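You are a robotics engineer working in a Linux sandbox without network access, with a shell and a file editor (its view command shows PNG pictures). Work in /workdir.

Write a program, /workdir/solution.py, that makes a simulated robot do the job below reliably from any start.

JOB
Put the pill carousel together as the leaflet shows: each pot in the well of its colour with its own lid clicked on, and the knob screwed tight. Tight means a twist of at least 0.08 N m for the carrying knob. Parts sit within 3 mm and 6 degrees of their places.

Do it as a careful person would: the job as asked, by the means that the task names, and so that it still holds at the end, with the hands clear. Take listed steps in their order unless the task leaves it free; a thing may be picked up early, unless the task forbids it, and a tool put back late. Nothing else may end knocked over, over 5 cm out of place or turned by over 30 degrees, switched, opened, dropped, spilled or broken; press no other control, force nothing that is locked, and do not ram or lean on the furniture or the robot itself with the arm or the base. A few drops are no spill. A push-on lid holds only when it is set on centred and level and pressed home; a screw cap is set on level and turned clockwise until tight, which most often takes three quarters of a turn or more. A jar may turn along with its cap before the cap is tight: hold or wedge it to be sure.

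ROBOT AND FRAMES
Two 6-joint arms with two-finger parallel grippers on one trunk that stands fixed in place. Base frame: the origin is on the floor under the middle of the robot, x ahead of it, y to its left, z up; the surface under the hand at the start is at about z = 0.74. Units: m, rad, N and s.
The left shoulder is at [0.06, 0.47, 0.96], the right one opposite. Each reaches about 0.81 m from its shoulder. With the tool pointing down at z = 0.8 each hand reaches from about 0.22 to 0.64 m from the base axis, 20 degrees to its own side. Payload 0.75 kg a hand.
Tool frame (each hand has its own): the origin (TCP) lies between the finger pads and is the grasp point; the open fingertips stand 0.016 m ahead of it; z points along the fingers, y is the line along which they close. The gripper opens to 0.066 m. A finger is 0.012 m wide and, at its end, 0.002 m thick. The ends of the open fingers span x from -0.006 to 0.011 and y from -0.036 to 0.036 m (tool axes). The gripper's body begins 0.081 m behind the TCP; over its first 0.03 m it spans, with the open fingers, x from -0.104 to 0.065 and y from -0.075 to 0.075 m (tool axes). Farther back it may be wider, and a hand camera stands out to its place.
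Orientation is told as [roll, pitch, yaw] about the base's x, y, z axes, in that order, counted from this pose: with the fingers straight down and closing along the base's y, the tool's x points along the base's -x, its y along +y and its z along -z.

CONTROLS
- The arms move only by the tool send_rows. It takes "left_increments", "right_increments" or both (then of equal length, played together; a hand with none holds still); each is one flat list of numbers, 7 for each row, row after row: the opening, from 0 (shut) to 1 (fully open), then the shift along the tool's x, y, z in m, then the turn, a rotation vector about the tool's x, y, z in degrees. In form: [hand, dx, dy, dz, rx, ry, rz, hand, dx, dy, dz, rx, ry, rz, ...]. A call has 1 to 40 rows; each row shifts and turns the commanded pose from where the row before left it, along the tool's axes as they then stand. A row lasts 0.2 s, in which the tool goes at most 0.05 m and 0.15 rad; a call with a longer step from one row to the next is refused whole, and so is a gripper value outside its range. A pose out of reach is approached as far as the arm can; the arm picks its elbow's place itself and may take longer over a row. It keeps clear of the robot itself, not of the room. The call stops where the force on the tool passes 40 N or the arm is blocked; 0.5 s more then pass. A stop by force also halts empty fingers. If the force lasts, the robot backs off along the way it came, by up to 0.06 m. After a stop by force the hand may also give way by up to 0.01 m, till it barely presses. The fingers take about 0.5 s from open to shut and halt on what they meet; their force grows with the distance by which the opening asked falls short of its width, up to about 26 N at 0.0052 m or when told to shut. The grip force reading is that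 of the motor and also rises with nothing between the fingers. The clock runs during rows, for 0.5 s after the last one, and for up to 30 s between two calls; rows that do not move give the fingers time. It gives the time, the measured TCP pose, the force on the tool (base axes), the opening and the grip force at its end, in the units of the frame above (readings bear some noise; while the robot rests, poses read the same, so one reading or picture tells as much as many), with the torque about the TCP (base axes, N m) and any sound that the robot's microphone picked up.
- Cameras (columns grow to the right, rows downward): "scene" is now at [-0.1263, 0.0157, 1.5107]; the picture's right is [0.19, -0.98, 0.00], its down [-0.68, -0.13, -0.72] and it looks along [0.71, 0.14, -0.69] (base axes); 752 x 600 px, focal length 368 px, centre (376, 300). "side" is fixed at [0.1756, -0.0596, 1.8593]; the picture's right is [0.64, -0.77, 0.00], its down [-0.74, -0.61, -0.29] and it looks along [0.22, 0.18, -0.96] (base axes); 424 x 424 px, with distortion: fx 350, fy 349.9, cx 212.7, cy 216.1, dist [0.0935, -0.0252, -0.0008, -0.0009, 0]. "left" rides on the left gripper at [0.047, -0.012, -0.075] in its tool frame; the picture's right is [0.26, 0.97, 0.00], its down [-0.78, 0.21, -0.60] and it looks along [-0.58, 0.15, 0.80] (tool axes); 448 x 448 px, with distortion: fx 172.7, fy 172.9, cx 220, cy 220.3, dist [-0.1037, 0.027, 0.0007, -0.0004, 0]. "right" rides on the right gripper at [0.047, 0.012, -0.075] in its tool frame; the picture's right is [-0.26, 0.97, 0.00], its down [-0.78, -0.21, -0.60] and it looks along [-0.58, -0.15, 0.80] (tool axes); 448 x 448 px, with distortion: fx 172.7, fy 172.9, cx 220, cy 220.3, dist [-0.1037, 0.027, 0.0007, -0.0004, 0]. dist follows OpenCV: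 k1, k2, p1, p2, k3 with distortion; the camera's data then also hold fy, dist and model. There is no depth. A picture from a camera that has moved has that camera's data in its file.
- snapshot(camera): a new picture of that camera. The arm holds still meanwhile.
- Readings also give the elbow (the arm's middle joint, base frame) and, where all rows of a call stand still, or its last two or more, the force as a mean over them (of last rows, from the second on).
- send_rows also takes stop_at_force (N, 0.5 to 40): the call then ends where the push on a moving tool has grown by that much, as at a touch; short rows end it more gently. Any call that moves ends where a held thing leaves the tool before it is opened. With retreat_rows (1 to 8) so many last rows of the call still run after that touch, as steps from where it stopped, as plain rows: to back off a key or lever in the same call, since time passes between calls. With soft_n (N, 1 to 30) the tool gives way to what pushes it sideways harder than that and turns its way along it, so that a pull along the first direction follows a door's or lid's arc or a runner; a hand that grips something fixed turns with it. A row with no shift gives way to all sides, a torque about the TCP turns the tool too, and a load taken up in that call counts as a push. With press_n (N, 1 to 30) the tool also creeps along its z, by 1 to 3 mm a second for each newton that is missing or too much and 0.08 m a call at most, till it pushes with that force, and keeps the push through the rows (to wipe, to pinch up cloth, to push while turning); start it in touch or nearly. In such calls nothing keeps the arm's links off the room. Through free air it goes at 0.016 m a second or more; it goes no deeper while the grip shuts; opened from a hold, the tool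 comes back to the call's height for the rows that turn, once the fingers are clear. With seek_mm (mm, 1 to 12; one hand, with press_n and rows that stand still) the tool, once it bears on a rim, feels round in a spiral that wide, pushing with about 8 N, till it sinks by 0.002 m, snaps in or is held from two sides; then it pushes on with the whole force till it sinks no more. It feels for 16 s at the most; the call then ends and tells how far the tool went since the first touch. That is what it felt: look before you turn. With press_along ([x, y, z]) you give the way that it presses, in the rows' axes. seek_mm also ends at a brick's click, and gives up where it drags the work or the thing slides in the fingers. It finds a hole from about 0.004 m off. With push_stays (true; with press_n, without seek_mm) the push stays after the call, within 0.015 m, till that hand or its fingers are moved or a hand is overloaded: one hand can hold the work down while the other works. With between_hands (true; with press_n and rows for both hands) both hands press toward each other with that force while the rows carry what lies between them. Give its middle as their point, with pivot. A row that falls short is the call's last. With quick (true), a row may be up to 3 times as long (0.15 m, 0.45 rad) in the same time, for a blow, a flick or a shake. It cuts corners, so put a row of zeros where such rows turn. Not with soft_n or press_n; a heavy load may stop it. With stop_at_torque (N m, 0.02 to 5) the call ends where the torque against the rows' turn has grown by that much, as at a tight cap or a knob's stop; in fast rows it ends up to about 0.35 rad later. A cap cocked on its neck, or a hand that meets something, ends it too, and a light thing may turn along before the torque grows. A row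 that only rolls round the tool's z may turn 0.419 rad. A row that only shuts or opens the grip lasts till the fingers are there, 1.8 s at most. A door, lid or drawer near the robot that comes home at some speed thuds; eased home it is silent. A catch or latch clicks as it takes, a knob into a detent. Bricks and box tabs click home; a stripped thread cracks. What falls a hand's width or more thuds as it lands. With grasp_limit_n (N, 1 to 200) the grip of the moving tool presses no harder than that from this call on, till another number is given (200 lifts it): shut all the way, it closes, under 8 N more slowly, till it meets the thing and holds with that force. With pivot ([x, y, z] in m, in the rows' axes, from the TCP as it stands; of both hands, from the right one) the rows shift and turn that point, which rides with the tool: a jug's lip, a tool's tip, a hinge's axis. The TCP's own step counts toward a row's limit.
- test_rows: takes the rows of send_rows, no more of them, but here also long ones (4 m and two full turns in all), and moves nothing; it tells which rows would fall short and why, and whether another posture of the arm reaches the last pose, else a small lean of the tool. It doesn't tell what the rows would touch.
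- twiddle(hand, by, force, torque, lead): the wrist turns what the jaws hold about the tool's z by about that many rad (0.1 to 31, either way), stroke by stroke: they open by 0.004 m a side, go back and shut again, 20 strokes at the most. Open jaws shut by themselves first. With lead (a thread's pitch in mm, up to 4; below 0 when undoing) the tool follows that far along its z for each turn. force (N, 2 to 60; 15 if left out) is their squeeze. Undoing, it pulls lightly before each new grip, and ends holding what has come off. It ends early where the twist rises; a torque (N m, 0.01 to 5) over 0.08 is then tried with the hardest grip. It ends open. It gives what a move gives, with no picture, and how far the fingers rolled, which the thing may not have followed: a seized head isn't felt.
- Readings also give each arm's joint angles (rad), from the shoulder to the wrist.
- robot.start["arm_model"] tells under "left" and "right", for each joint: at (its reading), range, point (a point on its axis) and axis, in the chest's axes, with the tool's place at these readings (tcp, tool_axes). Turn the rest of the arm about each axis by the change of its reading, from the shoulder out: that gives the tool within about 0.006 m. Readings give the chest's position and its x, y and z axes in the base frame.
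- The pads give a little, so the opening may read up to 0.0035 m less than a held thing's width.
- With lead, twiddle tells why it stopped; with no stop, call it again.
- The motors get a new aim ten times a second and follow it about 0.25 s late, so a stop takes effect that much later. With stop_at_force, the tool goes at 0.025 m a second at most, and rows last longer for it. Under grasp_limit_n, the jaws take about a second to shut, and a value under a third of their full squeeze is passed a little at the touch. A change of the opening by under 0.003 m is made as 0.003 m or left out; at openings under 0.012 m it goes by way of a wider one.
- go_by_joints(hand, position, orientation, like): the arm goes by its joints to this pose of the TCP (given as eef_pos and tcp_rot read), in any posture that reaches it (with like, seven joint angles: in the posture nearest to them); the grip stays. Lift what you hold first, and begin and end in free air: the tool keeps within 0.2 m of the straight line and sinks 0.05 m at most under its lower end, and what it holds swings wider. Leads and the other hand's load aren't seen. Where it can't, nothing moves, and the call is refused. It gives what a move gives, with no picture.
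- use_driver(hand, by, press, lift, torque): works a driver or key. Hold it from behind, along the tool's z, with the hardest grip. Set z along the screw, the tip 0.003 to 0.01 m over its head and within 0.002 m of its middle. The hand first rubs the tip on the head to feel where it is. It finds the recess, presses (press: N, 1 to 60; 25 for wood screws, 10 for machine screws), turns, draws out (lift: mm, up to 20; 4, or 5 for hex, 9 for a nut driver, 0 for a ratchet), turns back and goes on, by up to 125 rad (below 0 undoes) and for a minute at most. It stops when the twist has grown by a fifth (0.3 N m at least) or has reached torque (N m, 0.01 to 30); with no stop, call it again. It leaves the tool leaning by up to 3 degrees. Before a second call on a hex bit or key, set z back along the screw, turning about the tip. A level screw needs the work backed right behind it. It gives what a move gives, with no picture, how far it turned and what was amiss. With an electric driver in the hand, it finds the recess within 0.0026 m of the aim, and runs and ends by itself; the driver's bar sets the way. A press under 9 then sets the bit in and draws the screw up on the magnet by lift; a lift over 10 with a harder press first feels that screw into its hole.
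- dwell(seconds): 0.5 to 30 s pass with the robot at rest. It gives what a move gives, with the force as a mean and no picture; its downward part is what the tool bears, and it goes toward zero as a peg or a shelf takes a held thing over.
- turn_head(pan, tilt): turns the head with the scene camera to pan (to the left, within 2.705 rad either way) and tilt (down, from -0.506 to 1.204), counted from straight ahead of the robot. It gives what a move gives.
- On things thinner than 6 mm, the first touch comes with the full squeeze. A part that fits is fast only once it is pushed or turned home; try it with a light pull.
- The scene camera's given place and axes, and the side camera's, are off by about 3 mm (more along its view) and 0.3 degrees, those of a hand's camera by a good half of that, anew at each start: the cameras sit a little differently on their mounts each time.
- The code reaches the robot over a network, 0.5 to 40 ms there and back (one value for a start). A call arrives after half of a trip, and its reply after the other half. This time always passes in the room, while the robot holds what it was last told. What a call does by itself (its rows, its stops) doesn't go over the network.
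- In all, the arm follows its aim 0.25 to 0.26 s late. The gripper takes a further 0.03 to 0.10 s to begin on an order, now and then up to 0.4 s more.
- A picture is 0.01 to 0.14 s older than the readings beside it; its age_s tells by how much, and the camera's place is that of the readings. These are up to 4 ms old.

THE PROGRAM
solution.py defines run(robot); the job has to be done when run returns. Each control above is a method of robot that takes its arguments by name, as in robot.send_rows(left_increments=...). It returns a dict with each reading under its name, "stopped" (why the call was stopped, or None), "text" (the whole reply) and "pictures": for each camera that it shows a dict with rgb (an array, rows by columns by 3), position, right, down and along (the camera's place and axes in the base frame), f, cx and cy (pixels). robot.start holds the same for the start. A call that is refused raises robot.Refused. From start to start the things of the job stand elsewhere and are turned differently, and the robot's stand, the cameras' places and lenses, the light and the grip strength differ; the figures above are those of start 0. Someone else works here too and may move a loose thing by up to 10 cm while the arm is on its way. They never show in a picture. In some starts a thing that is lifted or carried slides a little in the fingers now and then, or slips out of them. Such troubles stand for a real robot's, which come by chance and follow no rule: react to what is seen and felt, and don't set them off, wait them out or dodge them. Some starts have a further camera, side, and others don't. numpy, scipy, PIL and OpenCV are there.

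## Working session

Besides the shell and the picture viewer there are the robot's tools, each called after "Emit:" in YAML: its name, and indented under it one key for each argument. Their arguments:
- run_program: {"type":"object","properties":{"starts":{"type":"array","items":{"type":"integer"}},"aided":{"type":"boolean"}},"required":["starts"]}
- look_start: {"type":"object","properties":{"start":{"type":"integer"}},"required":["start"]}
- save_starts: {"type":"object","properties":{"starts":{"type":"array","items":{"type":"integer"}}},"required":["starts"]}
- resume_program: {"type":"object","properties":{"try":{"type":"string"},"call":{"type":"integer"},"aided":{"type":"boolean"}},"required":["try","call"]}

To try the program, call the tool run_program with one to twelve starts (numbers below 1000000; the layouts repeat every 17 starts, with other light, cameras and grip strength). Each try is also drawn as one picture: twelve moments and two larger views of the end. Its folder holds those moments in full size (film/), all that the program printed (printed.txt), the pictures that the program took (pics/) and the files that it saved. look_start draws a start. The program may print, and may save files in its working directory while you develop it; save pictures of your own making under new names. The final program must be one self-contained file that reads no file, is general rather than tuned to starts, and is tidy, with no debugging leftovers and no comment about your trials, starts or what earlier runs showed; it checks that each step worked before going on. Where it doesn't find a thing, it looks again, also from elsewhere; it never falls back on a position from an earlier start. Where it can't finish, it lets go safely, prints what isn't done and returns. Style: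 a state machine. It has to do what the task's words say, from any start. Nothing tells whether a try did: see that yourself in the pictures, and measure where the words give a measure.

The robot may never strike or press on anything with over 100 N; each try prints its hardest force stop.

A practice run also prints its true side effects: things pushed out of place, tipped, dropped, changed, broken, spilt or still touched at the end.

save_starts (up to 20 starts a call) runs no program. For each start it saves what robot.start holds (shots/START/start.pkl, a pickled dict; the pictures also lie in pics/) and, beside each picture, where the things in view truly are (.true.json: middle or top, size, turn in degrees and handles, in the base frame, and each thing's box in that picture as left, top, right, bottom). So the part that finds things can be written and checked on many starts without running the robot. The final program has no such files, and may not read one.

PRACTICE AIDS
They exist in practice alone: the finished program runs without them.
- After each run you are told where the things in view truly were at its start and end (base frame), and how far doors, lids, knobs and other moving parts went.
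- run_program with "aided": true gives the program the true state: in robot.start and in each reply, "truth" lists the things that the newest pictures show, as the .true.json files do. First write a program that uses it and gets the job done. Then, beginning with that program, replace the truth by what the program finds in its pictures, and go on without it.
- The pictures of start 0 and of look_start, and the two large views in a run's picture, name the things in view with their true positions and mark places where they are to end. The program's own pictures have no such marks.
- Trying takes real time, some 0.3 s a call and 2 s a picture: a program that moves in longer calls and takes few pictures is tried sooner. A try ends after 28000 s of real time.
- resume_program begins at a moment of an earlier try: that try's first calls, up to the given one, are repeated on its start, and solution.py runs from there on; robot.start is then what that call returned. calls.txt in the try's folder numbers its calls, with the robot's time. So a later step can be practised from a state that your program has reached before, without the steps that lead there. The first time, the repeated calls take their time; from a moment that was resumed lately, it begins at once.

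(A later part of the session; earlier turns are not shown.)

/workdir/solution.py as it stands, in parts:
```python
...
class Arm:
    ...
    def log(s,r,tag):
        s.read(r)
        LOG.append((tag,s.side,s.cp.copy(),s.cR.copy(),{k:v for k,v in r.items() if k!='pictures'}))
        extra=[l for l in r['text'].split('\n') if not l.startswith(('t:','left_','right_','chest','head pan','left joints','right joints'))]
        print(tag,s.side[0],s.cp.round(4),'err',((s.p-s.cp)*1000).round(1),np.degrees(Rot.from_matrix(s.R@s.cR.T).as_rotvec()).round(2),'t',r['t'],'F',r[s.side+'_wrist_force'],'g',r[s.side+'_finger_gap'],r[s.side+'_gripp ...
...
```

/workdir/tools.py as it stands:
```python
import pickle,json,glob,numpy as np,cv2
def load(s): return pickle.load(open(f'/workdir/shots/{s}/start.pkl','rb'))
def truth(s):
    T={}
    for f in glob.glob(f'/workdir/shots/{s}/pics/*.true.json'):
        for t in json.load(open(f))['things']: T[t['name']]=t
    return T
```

Emit:
run_program:
  starts: [9,26]

```text
start 9: the program ran to its end; ended at 75 s after 78 calls; force stops 0; side effects: none; picture: runs/005_start9/film.png
truly, at the start (base frame, m): carousel foot middle [0.487, 0.081, 0.806], turned 180.0 degrees; glide ring middle [0.332, 0.089, 0.744], turned 49.0 degrees; carousel turntable middle [0.521, 0.376, 0.754], turned -117.0 degrees; red pill pot middle [0.336, -0.146, 0.757], turned 145.0 degrees; orange pill pot middle [0.545, -0.054, 0.757], turned 95.0 degrees; yellow pill pot middle [0.571, -0.149, 0.757], turned -53.0 degrees; green pill pot middle [0.315, -0.443, 0.757], turned 167.0 degrees; blue pill pot middle [0.65, -0.372, 0.757], turned -29.0 degrees; purple pill pot middle [0.578, -0.369, 0.757], turned -89.0 degrees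; pink pill pot middle [0.424, -0.118, 0.757], turned 43.0 degrees; long column middle [0.302, 0.212, 0.76], turned 58.0 degrees; dose dish middle [0.319, 0.321, 0.747], turned 65.0 degrees; short column middle [0.29, 0.39, 0.746], turned 73.0 degrees; red pot lid middle [0.463, -0.45, 0.746], turned 131.0 degrees; orange pot lid middle [0.5, -0.171, 0.746], turned -96.0 degrees; yellow pot lid middle [0.3, -0.05, 0.746], turned -19.0 degrees
truly, at the end (base frame, m): carousel foot middle [0.487, 0.081, 0.806], turned 180.0 degrees; glide ring middle [0.332, 0.089, 0.744], turned 49.0 degrees; carousel turntable middle [0.521, 0.376, 0.754], turned -117.0 degrees; red pill pot middle [0.336, -0.146, 0.757], turned 145.0 degrees; orange pill pot middle [0.545, -0.054, 0.757], turned 95.0 degrees; yellow pill pot middle [0.571, -0.149, 0.757], turned -53.0 degrees; green pill pot middle [0.315, -0.443, 0.757], turned 167.0 degrees; blue pill pot middle [0.65, -0.372, 0.757], turned -29.0 degrees; purple pill pot middle [0.578, -0.369, 0.757], turned -89.0 degrees; pink pill pot middle [0.424, -0.118, 0.757], turned 43.0 degrees; long column middle [0.302, 0.212, 0.76], turned 58.0 degrees; dose dish middle [0.319, 0.321, 0.747], turned 65.0 degrees; short column middle [0.29, 0.39, 0.746], turned 73.0 degrees; red pot lid middle [0.532, -0.436, 0.746], turned 126.0 degrees; orange pot lid middle [0.5, -0.171, 0.746], turned -96.0 degrees; yellow pot lid middle [0.3, -0.05, 0.746], turned -19.0 degrees
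] err [ 0.1  0.6 -6.1] [ 1.13  0.49 -0.18] t 40.7 F [4.9, -8.1, -6.4] g 0.066 0.1 
go l [0.33 0.1  0.95] err [ -1.8   2.9 -11.4] [ 1.1   0.34 -0.01] t 42.2 F [-0.7, 0.5, -5.7] g 0.066 0.2 
go l [0.25 0.45 1.05] err [-1.5 -1.  -4.4] [-0.63  0.52 -0.17] t 44.7 F [-0.5, -0.7, -5.5] g 0.066 0.0 
go r [ 0.25 -0.45  0.9 ] err [1.5 2.  3.5] [ 0.52 -0.57  0.  ] t 46.0 F [0.8, -0.7, 3.0] g 0.066 0.1 
go r [ 0.3  -0.05  0.9 ] err [-0.1 -0.6  2.2] [-0.24 -0.19  0.02] t 48.9 F [-5.1, -8.6, 0.0] g 0.066 0.0 
yellowlid r [ 0.3   -0.05   0.785] err [1.1 2.6 5.5] [ 0.36 -0.4   0.25] t 50.2 F [0.0, 2.3, 3.6] g 0.066 0.0 
yellowlid r [ 0.3   -0.05   0.785] err [ 0.1 -1.6 -7.3] [-0.95  0.43 -0.21] t 52.0 F [4.4, 8.5, -6.0] g 0.066 0.2 
go r [ 0.3  -0.05  0.9 ] err [  0.1  -3.2 -10.9] [-1.19  0.45 -0.26] t 53.1 F [0.1, 0.2, -4.7] g 0.066 0.0 
go r [ 0.385 -0.025  0.9  ] err [-0.8 -1.1  1. ] [ 0.16 -0.26  0.11] t 54.6 F [-7.3, -11.0, -2.0] g 0.066 0.0 
knob r [ 0.385 -0.025  0.8  ] err [1.5 2.7 6.8] [ 0.49 -0.5   0.06] t 55.9 F [1.5, 0.6, 3.4] g 0.066 0.1 
knob r [ 0.385 -0.025  0.8  ] err [-0.3 -2.3 -9.5] [-1.09  0.74 -0.2 ] t 57.6 F [6.7, 9.3, -5.4] g 0.066 0.0 
go r [ 0.385 -0.025  0.9  ] err [ -0.5  -3.8 -13.9] [-1.34  0.79 -0.31] t 58.8 F [0.5, 0.5, -5.4] g 0.066 0.1 
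go r [ 0.424 -0.118  0.9  ] err [-1.   0.2  2.3] [ 0.44 -0.29 -0.04] t 60.3 F [-8.4, -8.3, -2.0] g 0.066 0.0 
pinkpot r [ 0.424 -0.118  0.8  ] err [1.2 2.7 6.9] [ 0.48 -0.49  0.08] t 61.6 F [0.9, 0.5, 2.7] g 0.066 0.0 
pinkpot r [ 0.424 -0.118  0.8  ] err [ 0.  -0.7 -6.8] [-0.68  0.7  -0.21] t 63.3 F [7.0, 6.7, -4.8] g 0.066 0.0 
go r [ 0.424 -0.118  0.9  ] err [ -1.2  -2.9 -10.9] [-0.79  0.67 -0.26] t 64.4 F [0.3, 0.9, -5.6] g 0.066 0.1 
go r [ 0.545 -0.054  0.9  ] err [-1.3  1.4  1.1] [ 0.16 -0.02 -0.02] t 65.8 F [-13.5, -10.7, -1.3] g 0.066 0.0 
orangepot r [ 0.545 -0.054  0.8  ] err [0.6 3.8 6.6] [ 0.42 -0.32  0.09] t 67.1 F [2.7, 1.9, 3.0] g 0.066 0.1 
orangepot r [ 0.545 -0.054  0.8  ] err [ -3.8  -0.7 -15.6] [-0.89  1.43 -0.09] t 68.2 F [13.3, 12.1, -5.7] g 0.066 0.0 
go r [ 0.545 -0.054  0.9  ] err [ -3.9  -1.5 -19.1] [-1.04  1.45 -0.26] t 69.4 F [0.7, 1.4, -4.9] g 0.066 0.1 
go r [ 0.463 -0.45   0.9  ] err [ 1.3  3.1 -4.9] [ 0.89  0.56 -0.44] t 72.1 F [9.3, -0.1, -2.9] g 0.066 0.0 
redlid r [ 0.463 -0.45   0.785] err [2.5 3.  3. ] [ 0.71 -0.37 -0.43] t 73.4 F [1.7, -0.3, 3.8] g 0.066 0.1 
redlid r [ 0.463 -0.45   0.785] err [-1.4  4.  -5. ] [ 0.46  1.   -0.11] t 75.1 F [7.8, 0.4, -5.6] g 0.066 0.1

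start 26: the program ran to its end; ended at 76 s after 78 calls; force stops 0; side effects: none; picture: runs/005_start26/film.png
truly, at the start (base frame, m): carousel foot middle [0.487, 0.08, 0.806], turned 180.0 degrees; glide ring middle [0.332, 0.089, 0.744], turned 49.0 degrees; carousel turntable middle [0.522, 0.376, 0.754], turned -117.0 degrees; red pill pot middle [0.336, -0.146, 0.757], turned 145.0 degrees; orange pill pot middle [0.545, -0.055, 0.757], turned 95.0 degrees; yellow pill pot middle [0.571, -0.149, 0.757], turned -53.0 degrees; green pill pot middle [0.315, -0.443, 0.757], turned 167.0 degrees; blue pill pot middle [0.65, -0.373, 0.757], turned -30.0 degrees; purple pill pot middle [0.578, -0.369, 0.757], turned -89.0 degrees; pink pill pot middle [0.424, -0.118, 0.757], turned 43.0 degrees; long column middle [0.302, 0.212, 0.76], turned 58.0 degrees; dose dish middle [0.319, 0.321, 0.747], turned 65.0 degrees; short column middle [0.29, 0.39, 0.746], turned 73.0 degrees; red pot lid middle [0.463, -0.45, 0.746], turned 131.0 degrees; orange pot lid middle [0.5, -0.171, 0.746], turned -96.0 degrees; yellow pot lid middle [0.3, -0.05, 0.746], turned -19.0 degrees
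truly, at the end (base frame, m): carousel foot middle [0.487, 0.08, 0.806], turned 180.0 degrees; glide ring middle [0.332, 0.089, 0.744], turned 49.0 degrees; carousel turntable middle [0.522, 0.376, 0.754], turned -117.0 degrees; red pill pot middle [0.336, -0.146, 0.757], turned 145.0 degrees; orange pill pot middle [0.545, -0.055, 0.757], turned 95.0 degrees; yellow pill pot middle [0.571, -0.149, 0.757], turned -53.0 degrees; green pill pot middle [0.315, -0.443, 0.757], turned 167.0 degrees; blue pill pot middle [0.65, -0.373, 0.757], turned -30.0 degrees; purple pill pot middle [0.578, -0.369, 0.757], turned -89.0 degrees; pink pill pot middle [0.424, -0.118, 0.757], turned 43.0 degrees; long column middle [0.302, 0.212, 0.76], turned 58.0 degrees; dose dish middle [0.319, 0.321, 0.747], turned 65.0 degrees; short column middle [0.29, 0.39, 0.746], turned 73.0 degrees; red pot lid middle [0.463, -0.45, 0.746], turned 131.0 degrees; orange pot lid middle [0.5, -0.171, 0.746], turned -96.0 degrees; yellow pot lid middle [0.3, -0.05, 0.746], turned -19.0 degrees
 0.6 -7.6] [0.98 0.7  0.16] t 41.0 F [6.4, -7.4, -5.7] g 0.0659 0.1 
go l [0.33 0.1  0.95] err [  0.    1.  -13.4] [1.21 0.87 0.1 ] t 42.5 F [-0.8, -0.6, -5.0] g 0.0659 0.1 
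go l [0.25 0.45 1.05] err [ 0.6 -1.7 -4.3] [-0.63  0.69 -0.11] t 45.0 F [0.5, 0.5, -6.0] g 0.0659 0.0 
go r [ 0.25 -0.45  0.9 ] err [3.8 1.8 4.1] [ 0.57 -0.29  0.23] t 46.4 F [0.8, 0.5, 4.0] g 0.0659 0.0 
go r [ 0.3  -0.05  0.9 ] err [0.6 0.  0.7] [ 0.09 -0.18 -0.27] t 49.1 F [-5.1, -7.7, -0.7] g 0.0659 0.1 
yellowlid r [ 0.3   -0.05   0.785] err [1.2 4.8 7.3] [ 0.29 -0.3   0.02] t 50.5 F [0.8, 1.5, 3.1] g 0.0659 0.1 
yellowlid r [ 0.3   -0.05   0.785] err [-0.3 -0.7 -6. ] [-0.97  0.26  0.17] t 52.2 F [5.1, 8.1, -6.0] g 0.0659 0.1 
go r [ 0.3  -0.05  0.9 ] err [ -2.   -5.6 -10.9] [-1.12  0.23  0.12] t 53.4 F [0.3, 0.4, -5.7] g 0.0659 0.0 
go r [ 0.385 -0.025  0.9  ] err [-0.6 -1.9  1.3] [ 0.05 -0.32  0.23] t 54.9 F [-8.2, -12.3, -1.7] g 0.0659 0.0 
knob r [ 0.385 -0.025  0.8  ] err [1.2 1.3 4.2] [ 0.28 -0.49  0.34] t 56.2 F [1.6, 1.9, 3.6] g 0.0659 0.1 
knob r [ 0.385 -0.025  0.8  ] err [ -0.2  -1.7 -10. ] [-1.11  0.81 -0.06] t 58.0 F [7.2, 9.9, -5.9] g 0.0659 0.1 
go r [ 0.385 -0.025  0.9  ] err [ -0.5  -3.5 -14.6] [-1.37  0.75  0.01] t 59.1 F [0.4, 1.5, -5.5] g 0.0659 0.0 
go r [ 0.424 -0.118  0.9  ] err [-1.4  0.4  0.2] [ 0.52 -0.29 -0.04] t 60.6 F [-8.4, -8.6, -1.2] g 0.0659 0.2 
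pinkpot r [ 0.424 -0.118  0.8  ] err [1.7 4.1 7.3] [ 0.68 -0.46 -0.04] t 62.0 F [1.0, 1.3, 3.7] g 0.0659 0.0 
pinkpot r [ 0.424 -0.118  0.8  ] err [-0.1 -0.2 -7.4] [-0.8   0.98 -0.1 ] t 63.7 F [7.0, 5.7, -4.7] g 0.0659 0.0 
go r [ 0.424 -0.118  0.9  ] err [ -1.   -2.  -12.2] [-0.99  0.88 -0.32] t 64.8 F [0.8, 1.0, -5.9] g 0.0659 0.1 
go r [ 0.545 -0.054  0.9  ] err [-0.9  2.8  0.3] [ 0.16 -0.02  0.44] t 66.2 F [-13.0, -10.5, -1.0] g 0.0659 0.0 
orangepot r [ 0.545 -0.054  0.8  ] err [0.2 3.8 4.2] [ 0.42 -0.32  0.32] t 67.6 F [1.8, 1.7, 3.0] g 0.0659 0.1 
orangepot r [ 0.545 -0.054  0.8  ] err [ -3.4  -0.3 -16.8] [-1.01  1.33  0.11] t 68.7 F [14.0, 11.8, -5.2] g 0.0659 0.0 
go r [ 0.545 -0.054  0.9  ] err [ -3.4  -1.  -18.2] [-1.04  1.37 -0.06] t 69.8 F [2.1, 1.8, -4.9] g 0.0659 0.0 
go r [ 0.463 -0.45   0.9  ] err [ 0.1  2.2 -5.2] [ 0.96  0.33 -0.15] t 72.6 F [9.5, 0.5, -2.6] g 0.0659 0.0 
redlid r [ 0.463 -0.45   0.785] err [0.  2.9 2.8] [ 0.84 -0.65  0.14] t 73.9 F [2.0, -0.1, 3.9] g 0.0659 0.0 
redlid r [ 0.463 -0.45   0.785] err [-0.5  3.3 -5.2] [0.55 1.17 0.06] t 75.6 F [6.4, 0.9, -5.4] g 0.0659 0.1
```

```bash
cd /workdir; ls runs; stat -c '%n %y' runs/*/printed.txt runs/*/solution.py| tail -8; cat > sheet.py <<'E'
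import sys,pickle,cv2,numpy as np
def snaps(run):
    return [(t,s,r) for t,s,cp,cR,r in pickle.load(open(run+'/log.pkl','rb')) if 'pictures' in r and r['pictures']]
def sheet(ims,cols,out='/workdir/pics/a.png',scale=1):
    ims=[cv2.resize(i,None,fx=scale,fy=scale,interpolation=cv2.INTER_CUBIC if scale>1 else cv2.INTER_AREA) for i in ims]
    while len(ims)%cols: ims.append(np.zeros_like(ims[0]))
    cv2.imwrite(out,np.vstack([np.hstack(ims[i:i+cols]) for i in range(0,len(ims),cols)]))
E
python3 -c "
from sheet import *
import glob
S=snaps(sorted(glob.glob('runs/*_start9'))[-1])
ims=[np.ascontiguousarray(r['pictures'][s]['rgb'][::-1,::-1,::-1]) for t,s,r in S]
sheet(ims[:12],4);sheet(ims[12:24],4,'pics/b.png')
"
```

```text
002_start2
004_start9
005_start26
005_start9
runs/002_start2/printed.txt 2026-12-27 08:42:34.597466912 +0000
runs/004_start9/printed.txt 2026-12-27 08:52:18.785491552 +0000
runs/005_start26/printed.txt 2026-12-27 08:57:17.294990187 +0000
runs/005_start9/printed.txt 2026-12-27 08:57:17.493504151 +0000
runs/002_start2/solution.py 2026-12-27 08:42:10.649220344 +0000
runs/004_start9/solution.py 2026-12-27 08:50:44.203461276 +0000
runs/005_start26/solution.py 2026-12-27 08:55:30.753169402 +0000
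runs/005_start9/solution.py 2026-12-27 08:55:30.853178294 +0000
```

View /workdir/pics/a.png

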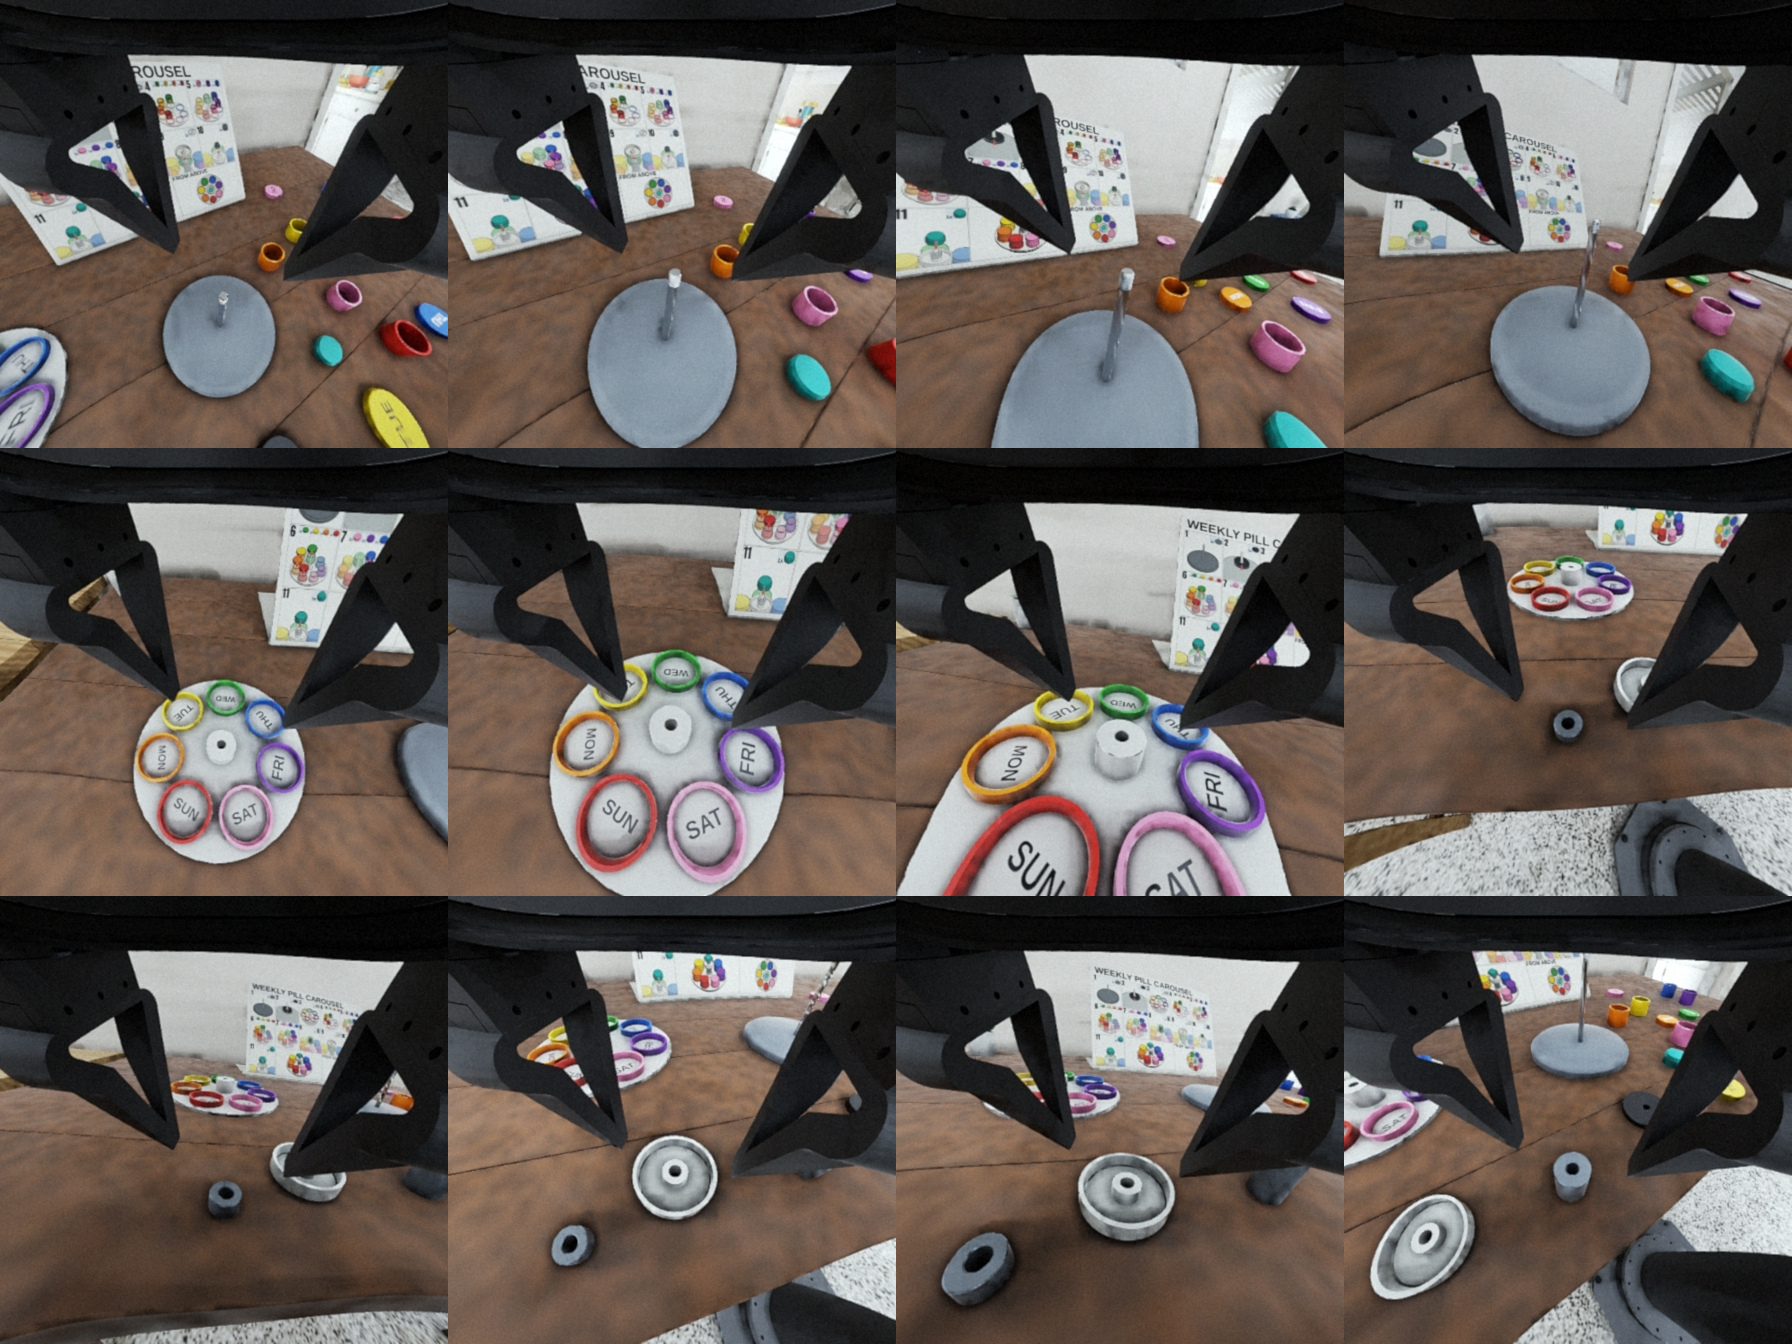

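View /workdir/pics/b.png

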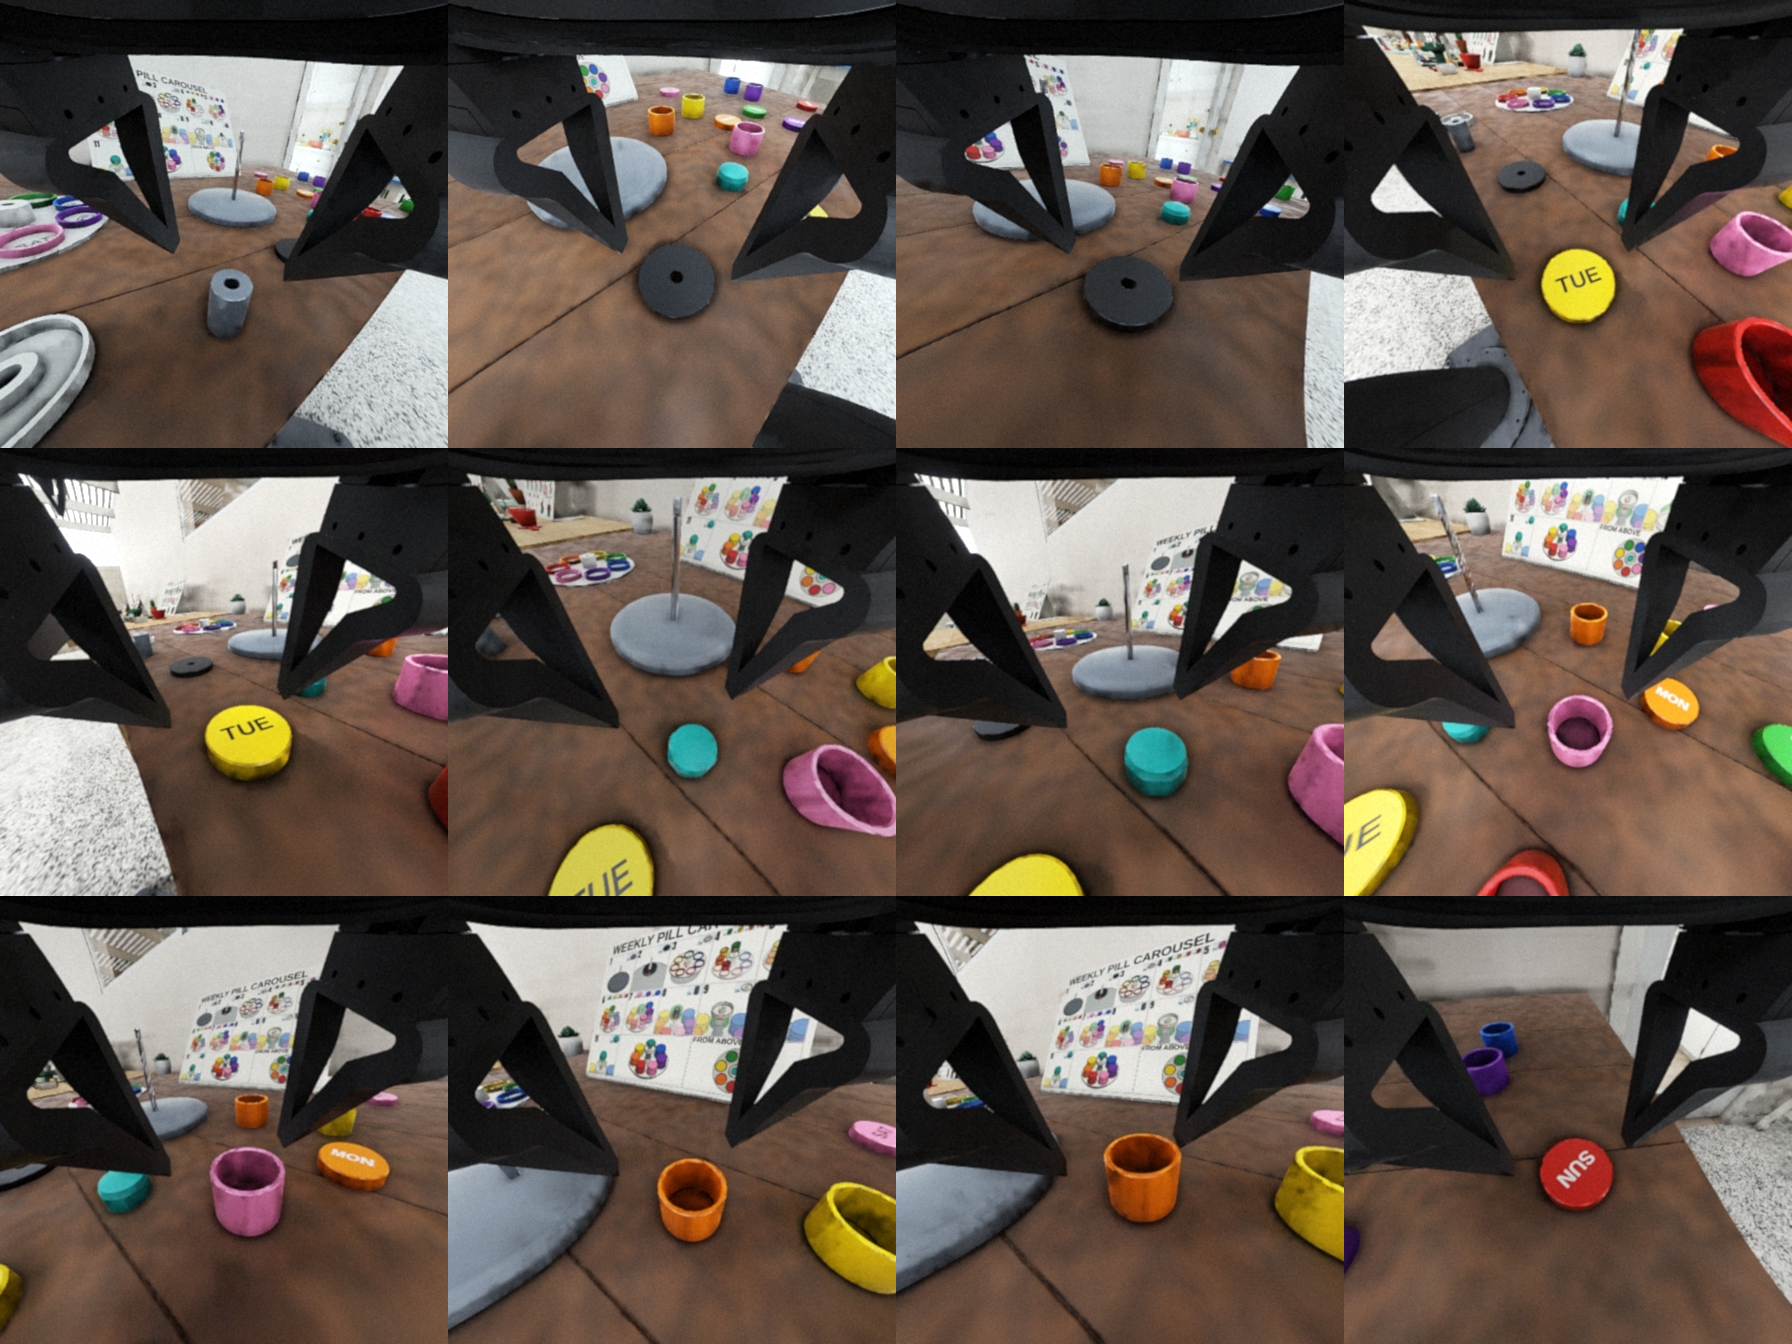

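```bash
cd /workdir
python3 -c "
from sheet import *
S=snaps('runs/005_start9')
ims=[np.ascontiguousarray(r['pictures'][s]['rgb'][::-1,::-1,::-1]) for t,s,r in S]
def c(i,x,y,w=55): return (255*(ims[i][y-w:y+w,x-w:x+w]/255.)**.75).astype(np.uint8)
sheet([c(2,228,295),c(6,222,300),c(6,115,310),c(10,230,298),c(12,230,300),c(14,232,292),c(16,248,295),c(18,260,315),c(20,248,295)],3,scale=4)
"
```

```text
(no output)
```

View /workdir/pics/a.png

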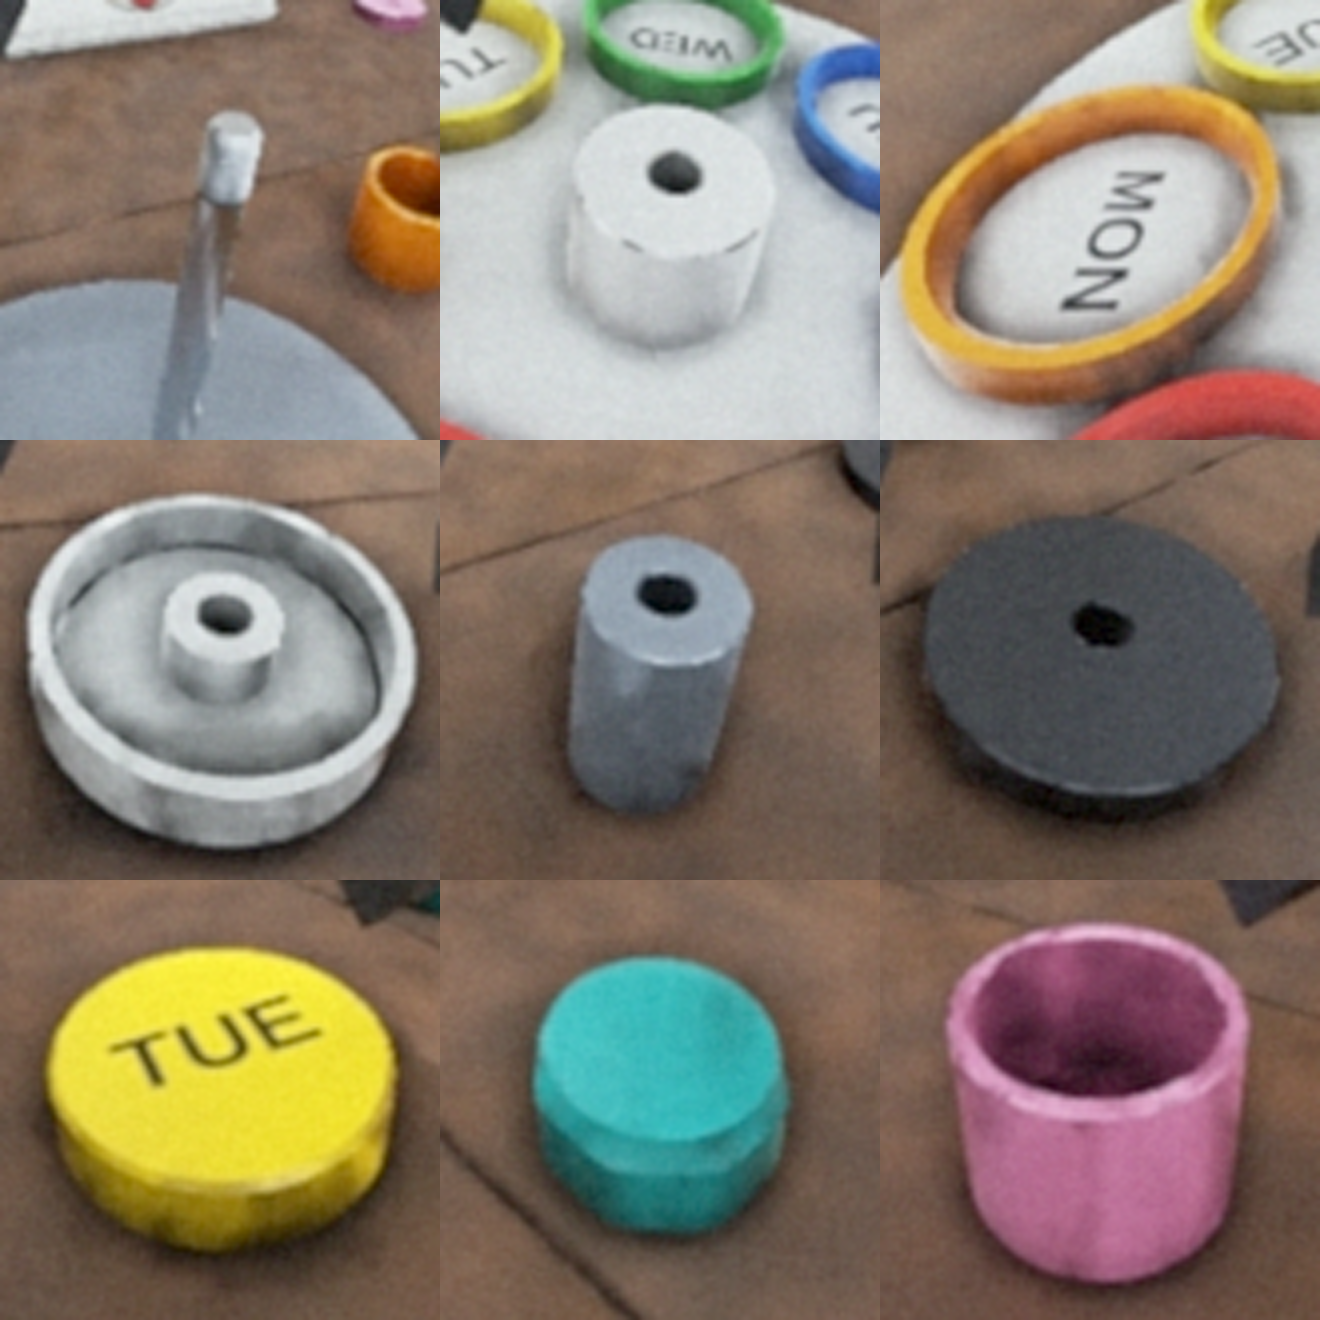

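```bash
cd /workdir; python3 -c "
from sheet import *
from tools import *
# finger tips in the start pictures of many starts, and colour samples
ims=[]
for side in ('left','right'):
    st=np.array([cv2.cvtColor(load(s)['pictures'][side]['rgb'],cv2.COLOR_RGB2GRAY) for s in list(range(17))+[17,18,22,39,1000,123456]])
    m=(st<62).mean(0)
    ims.append(cv2.cvtColor((255*(1-m)).astype(np.uint8),cv2.COLOR_GRAY2BGR))
    print([(load(s)['pictures'][side]['f'],load(s)['pictures'][side]['cx']) for s in range(4)])
S=[r['pictures']['left']['rgb'][...,::-1] for t,s,r in snaps('runs/004_start9')]
ims+=[S[1],S[3]]
sheet(ims,2,scale=1.5)
"
```

```text
[(172.7, 220.0), (172.7, 220.0), (172.7, 220.0), (172.7, 220.0)]
[(172.7, 220.0), (172.7, 220.0), (172.7, 220.0), (172.7, 220.0)]
```

View /workdir/pics/a.png

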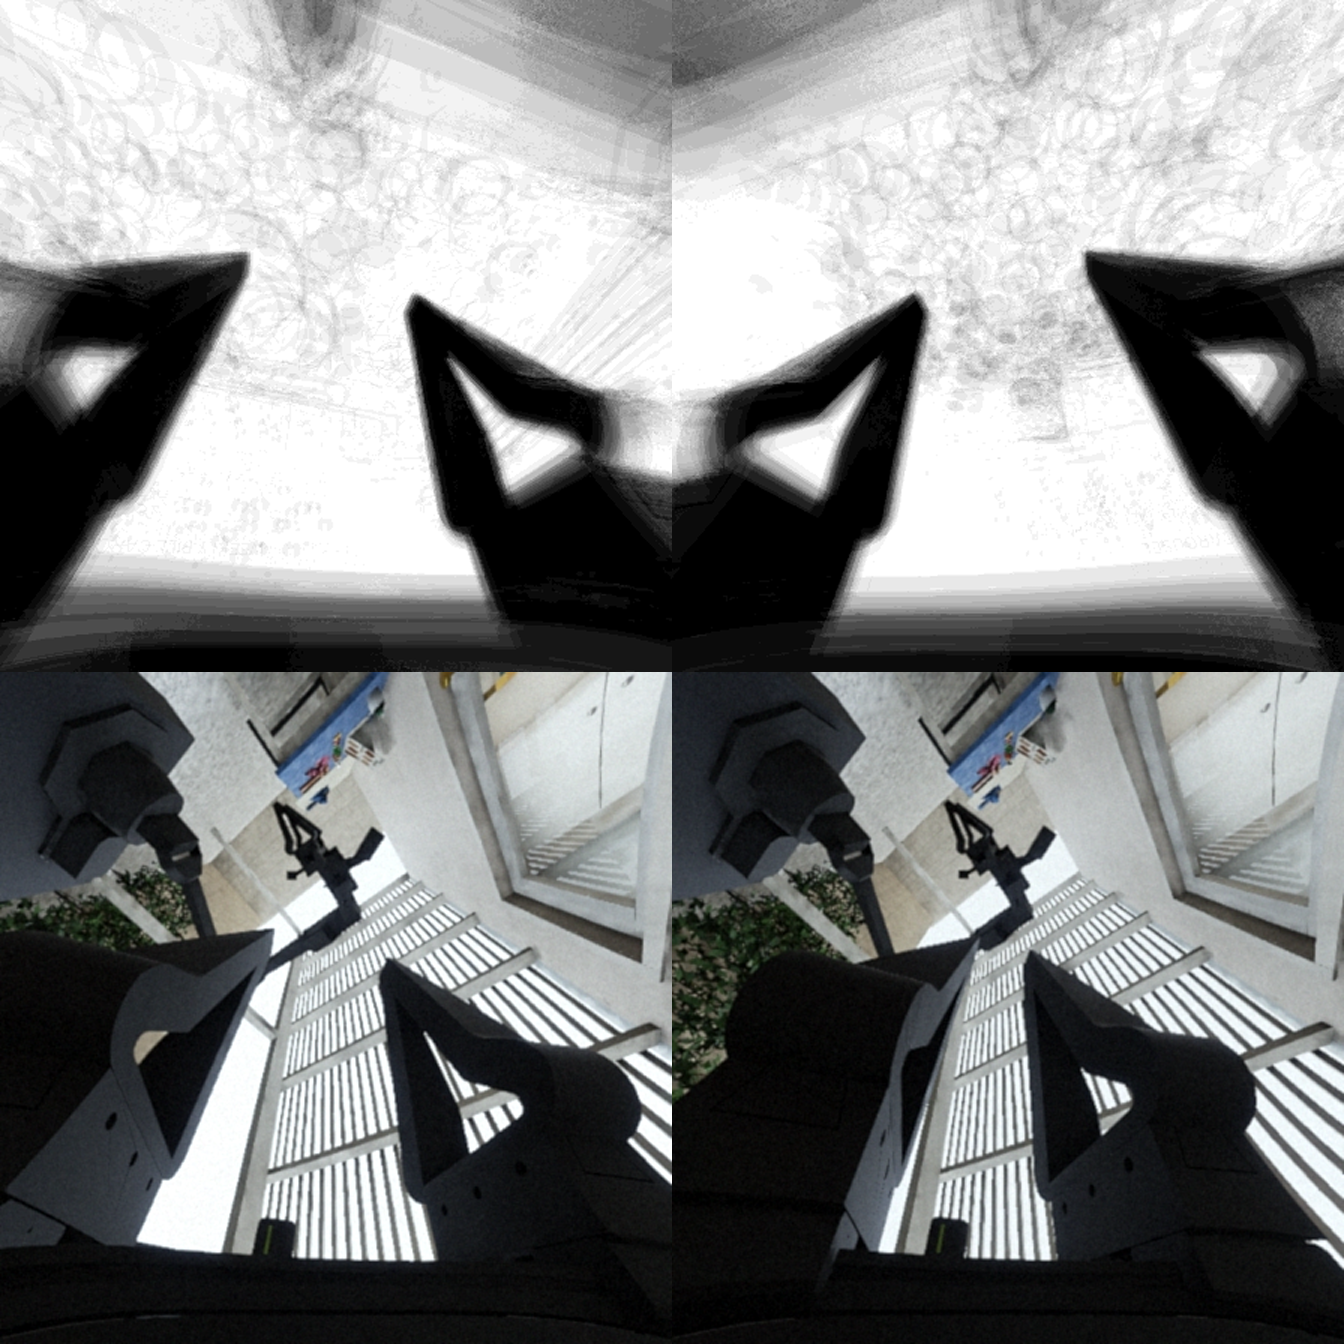

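```bash
cd /workdir; python3 -c "
from tools import *
np.set_printoptions(suppress=True,linewidth=200,precision=2)
from collections import defaultdict
A=defaultdict(list)
def px(p,P):
    d=np.atleast_2d(P)-p['position'];z=d@p['along'];x=d@p['right']/z;y=d@p['down']/z
    if 'dist' in p:
        r2=x*x+y*y;k=1+p['dist'][0]*r2+p['dist'][1]*r2*r2;x=x*k;y=y*k
    return np.c_[p['cx']+p['f']*x,p['cy']+p['f']*y]
def ch(c):
    l=np.log(np.asarray(c,float)+8);return np.stack([l[...,0]-l[...,1],l[...,2]-l[...,1],l.mean(-1)],-1)
for s in list(range(17))+[17,18,22,39,1000,123456]:
    d=load(s);T=truth(s);o=[]
    for c in ('scene','left','right'):
        p=d['pictures'][c]
        g=np.array([[x,y,.74] for x in np.arange(.3,.65,.01) for y in np.arange(-.4,.4,.01)])
        u=px(p,g).round().astype(int);H,W=p['rgb'].shape[:2];u=u[(u>=0).all(1)&(u[:,0]<W)&(u[:,1]<H)]
        col=p['rgb'][u[:,1],u[:,0]].astype(float);k=(col[:,0]>col[:,1]*1.1)&(col[:,1]>col[:,2])&(col[:,0]>50)
        m=np.median(col[k],0);o.append(m.astype(int));o.append(ch(m)[:2])
    if s<12: print(s,*o)
    p=d['pictures']['scene'];tab=ch(o[0])
    for t in json.load(open(f'shots/{s}/pics/000_scene.true.json'))['things']:
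        if 'box' in t:
            l,a,r,b=t['box'];w=(r-l)//4;h=(b-a)//4
            col=p['rgb'][a+h:b-h+1,l+w:r-w+1].reshape(-1,3)
            c=np.median(ch(col),0);A[t['name']].append(np.r_[c,c-tab])
for n,v in A.items():
    v=np.array(v);print('%-20s'%n,np.median(v,0),1.5*np.median(abs(v-np.median(v,0)),0))
"
```

```text
0 [83 54 37] [ 0.38 -0.32] [101  69  48] [ 0.35 -0.32] [97 67 48] [ 0.34 -0.29]
1 [84 58 41] [ 0.33 -0.3 ] [151 115  88] [ 0.26 -0.25] [130  94  70] [ 0.3  -0.27]
2 [117  79  60] [ 0.36 -0.25] [165 124  98] [ 0.27 -0.21] [139  99  78] [ 0.32 -0.22]
3 [100  74  57] [ 0.28 -0.23] [132  97  74] [ 0.29 -0.25] [112  82  66] [ 0.29 -0.2 ]
4 [133  90  64] [ 0.36 -0.31] [174 136 105] [ 0.23 -0.24] [169 127  98] [ 0.27 -0.24]
5 [104  72  56] [ 0.34 -0.22] [125  87  68] [ 0.34 -0.22] [113  99  95] [ 0.12 -0.04]
6 [90 66 54] [ 0.28 -0.18] [118  89  74] [ 0.26 -0.17] [113  86  73] [ 0.25 -0.15]
7 [89 62 48] [ 0.33 -0.22] [108  80  65] [ 0.27 -0.19] [113  81  65] [ 0.31 -0.2 ]
8 [115  79  54] [ 0.35 -0.34] [109  76  53] [ 0.33 -0.32] [99 67 47] [ 0.36 -0.31]
9 [78 56 43] [ 0.3  -0.23] [104  80  64] [ 0.24 -0.2 ] [101  74  58] [ 0.28 -0.22]
10 [94 65 49] [ 0.33 -0.25] [145 101  80] [ 0.34 -0.21] [115  79  61] [ 0.35 -0.23]
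11 [123  88  65] [ 0.31 -0.27] [132  97  74] [ 0.29 -0.25] [115  78  57] [ 0.36 -0.28]
carousel foot        [-0.04  0.07  4.84 -0.38  0.32  0.5 ] [0.04 0.03 0.14 0.01 0.01 0.03]
glide ring           [ 0.02  0.05  3.81 -0.32  0.3  -0.46] [0.04 0.03 0.15 0.01 0.01 0.09]
carousel turntable   [ 0.03 -0.01  5.19 -0.31  0.24  0.86] [0.03 0.03 0.07 0.02 0.02 0.07]
red pill pot         [ 1.71 -0.1   3.37  1.35  0.14 -0.87] [0.08 0.07 0.29 0.09 0.04 0.2 ]
yellow pill pot      [ 0.23 -1.9   4.03 -0.12 -1.68 -0.35] [0.02 0.29 0.14 0.03 0.26 0.11]
green pill pot       [-1.06 -1.1   3.46 -1.41 -0.87 -0.9 ] [0.1  0.12 0.3  0.11 0.09 0.17]
blue pill pot        [-0.69  0.9   3.77 -1.06  1.17 -0.51] [0.16 0.09 0.21 0.17 0.05 0.12]
purple pill pot      [ 0.76  1.21  3.77  0.41  1.46 -0.53] [0.05 0.1  0.21 0.06 0.06 0.2 ]
pink pill pot        [0.72 0.37 4.57 0.39 0.62 0.27] [0.07 0.04 0.23 0.07 0.02 0.16]
long column          [-0.02  0.07  4.22 -0.37  0.32 -0.12] [0.04 0.04 0.21 0.01 0.01 0.17]
dose dish            [ 0.01 -0.01  4.97 -0.33  0.24  0.65] [0.03 0.03 0.24 0.01 0.02 0.12]
short column         [-0.02  0.06  4.29 -0.36  0.31 -0.  ] [0.03 0.04 0.14 0.01 0.01 0.22]
red pot lid          [ 1.05 -0.07  4.52  0.71  0.18  0.15] [0.1  0.05 0.11 0.08 0.01 0.09]
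orange pot lid       [ 0.39 -0.82  4.83  0.05 -0.55  0.46] [0.05 0.09 0.09 0.05 0.1  0.1 ]
yellow pot lid       [ 0.07 -1.57  4.82 -0.27 -1.34  0.49] [0.03 0.18 0.1  0.03 0.14 0.05]
orange pill pot      [ 0.88 -1.23  3.76  0.54 -0.96 -0.65] [0.05 0.19 0.18 0.03 0.21 0.07]
```

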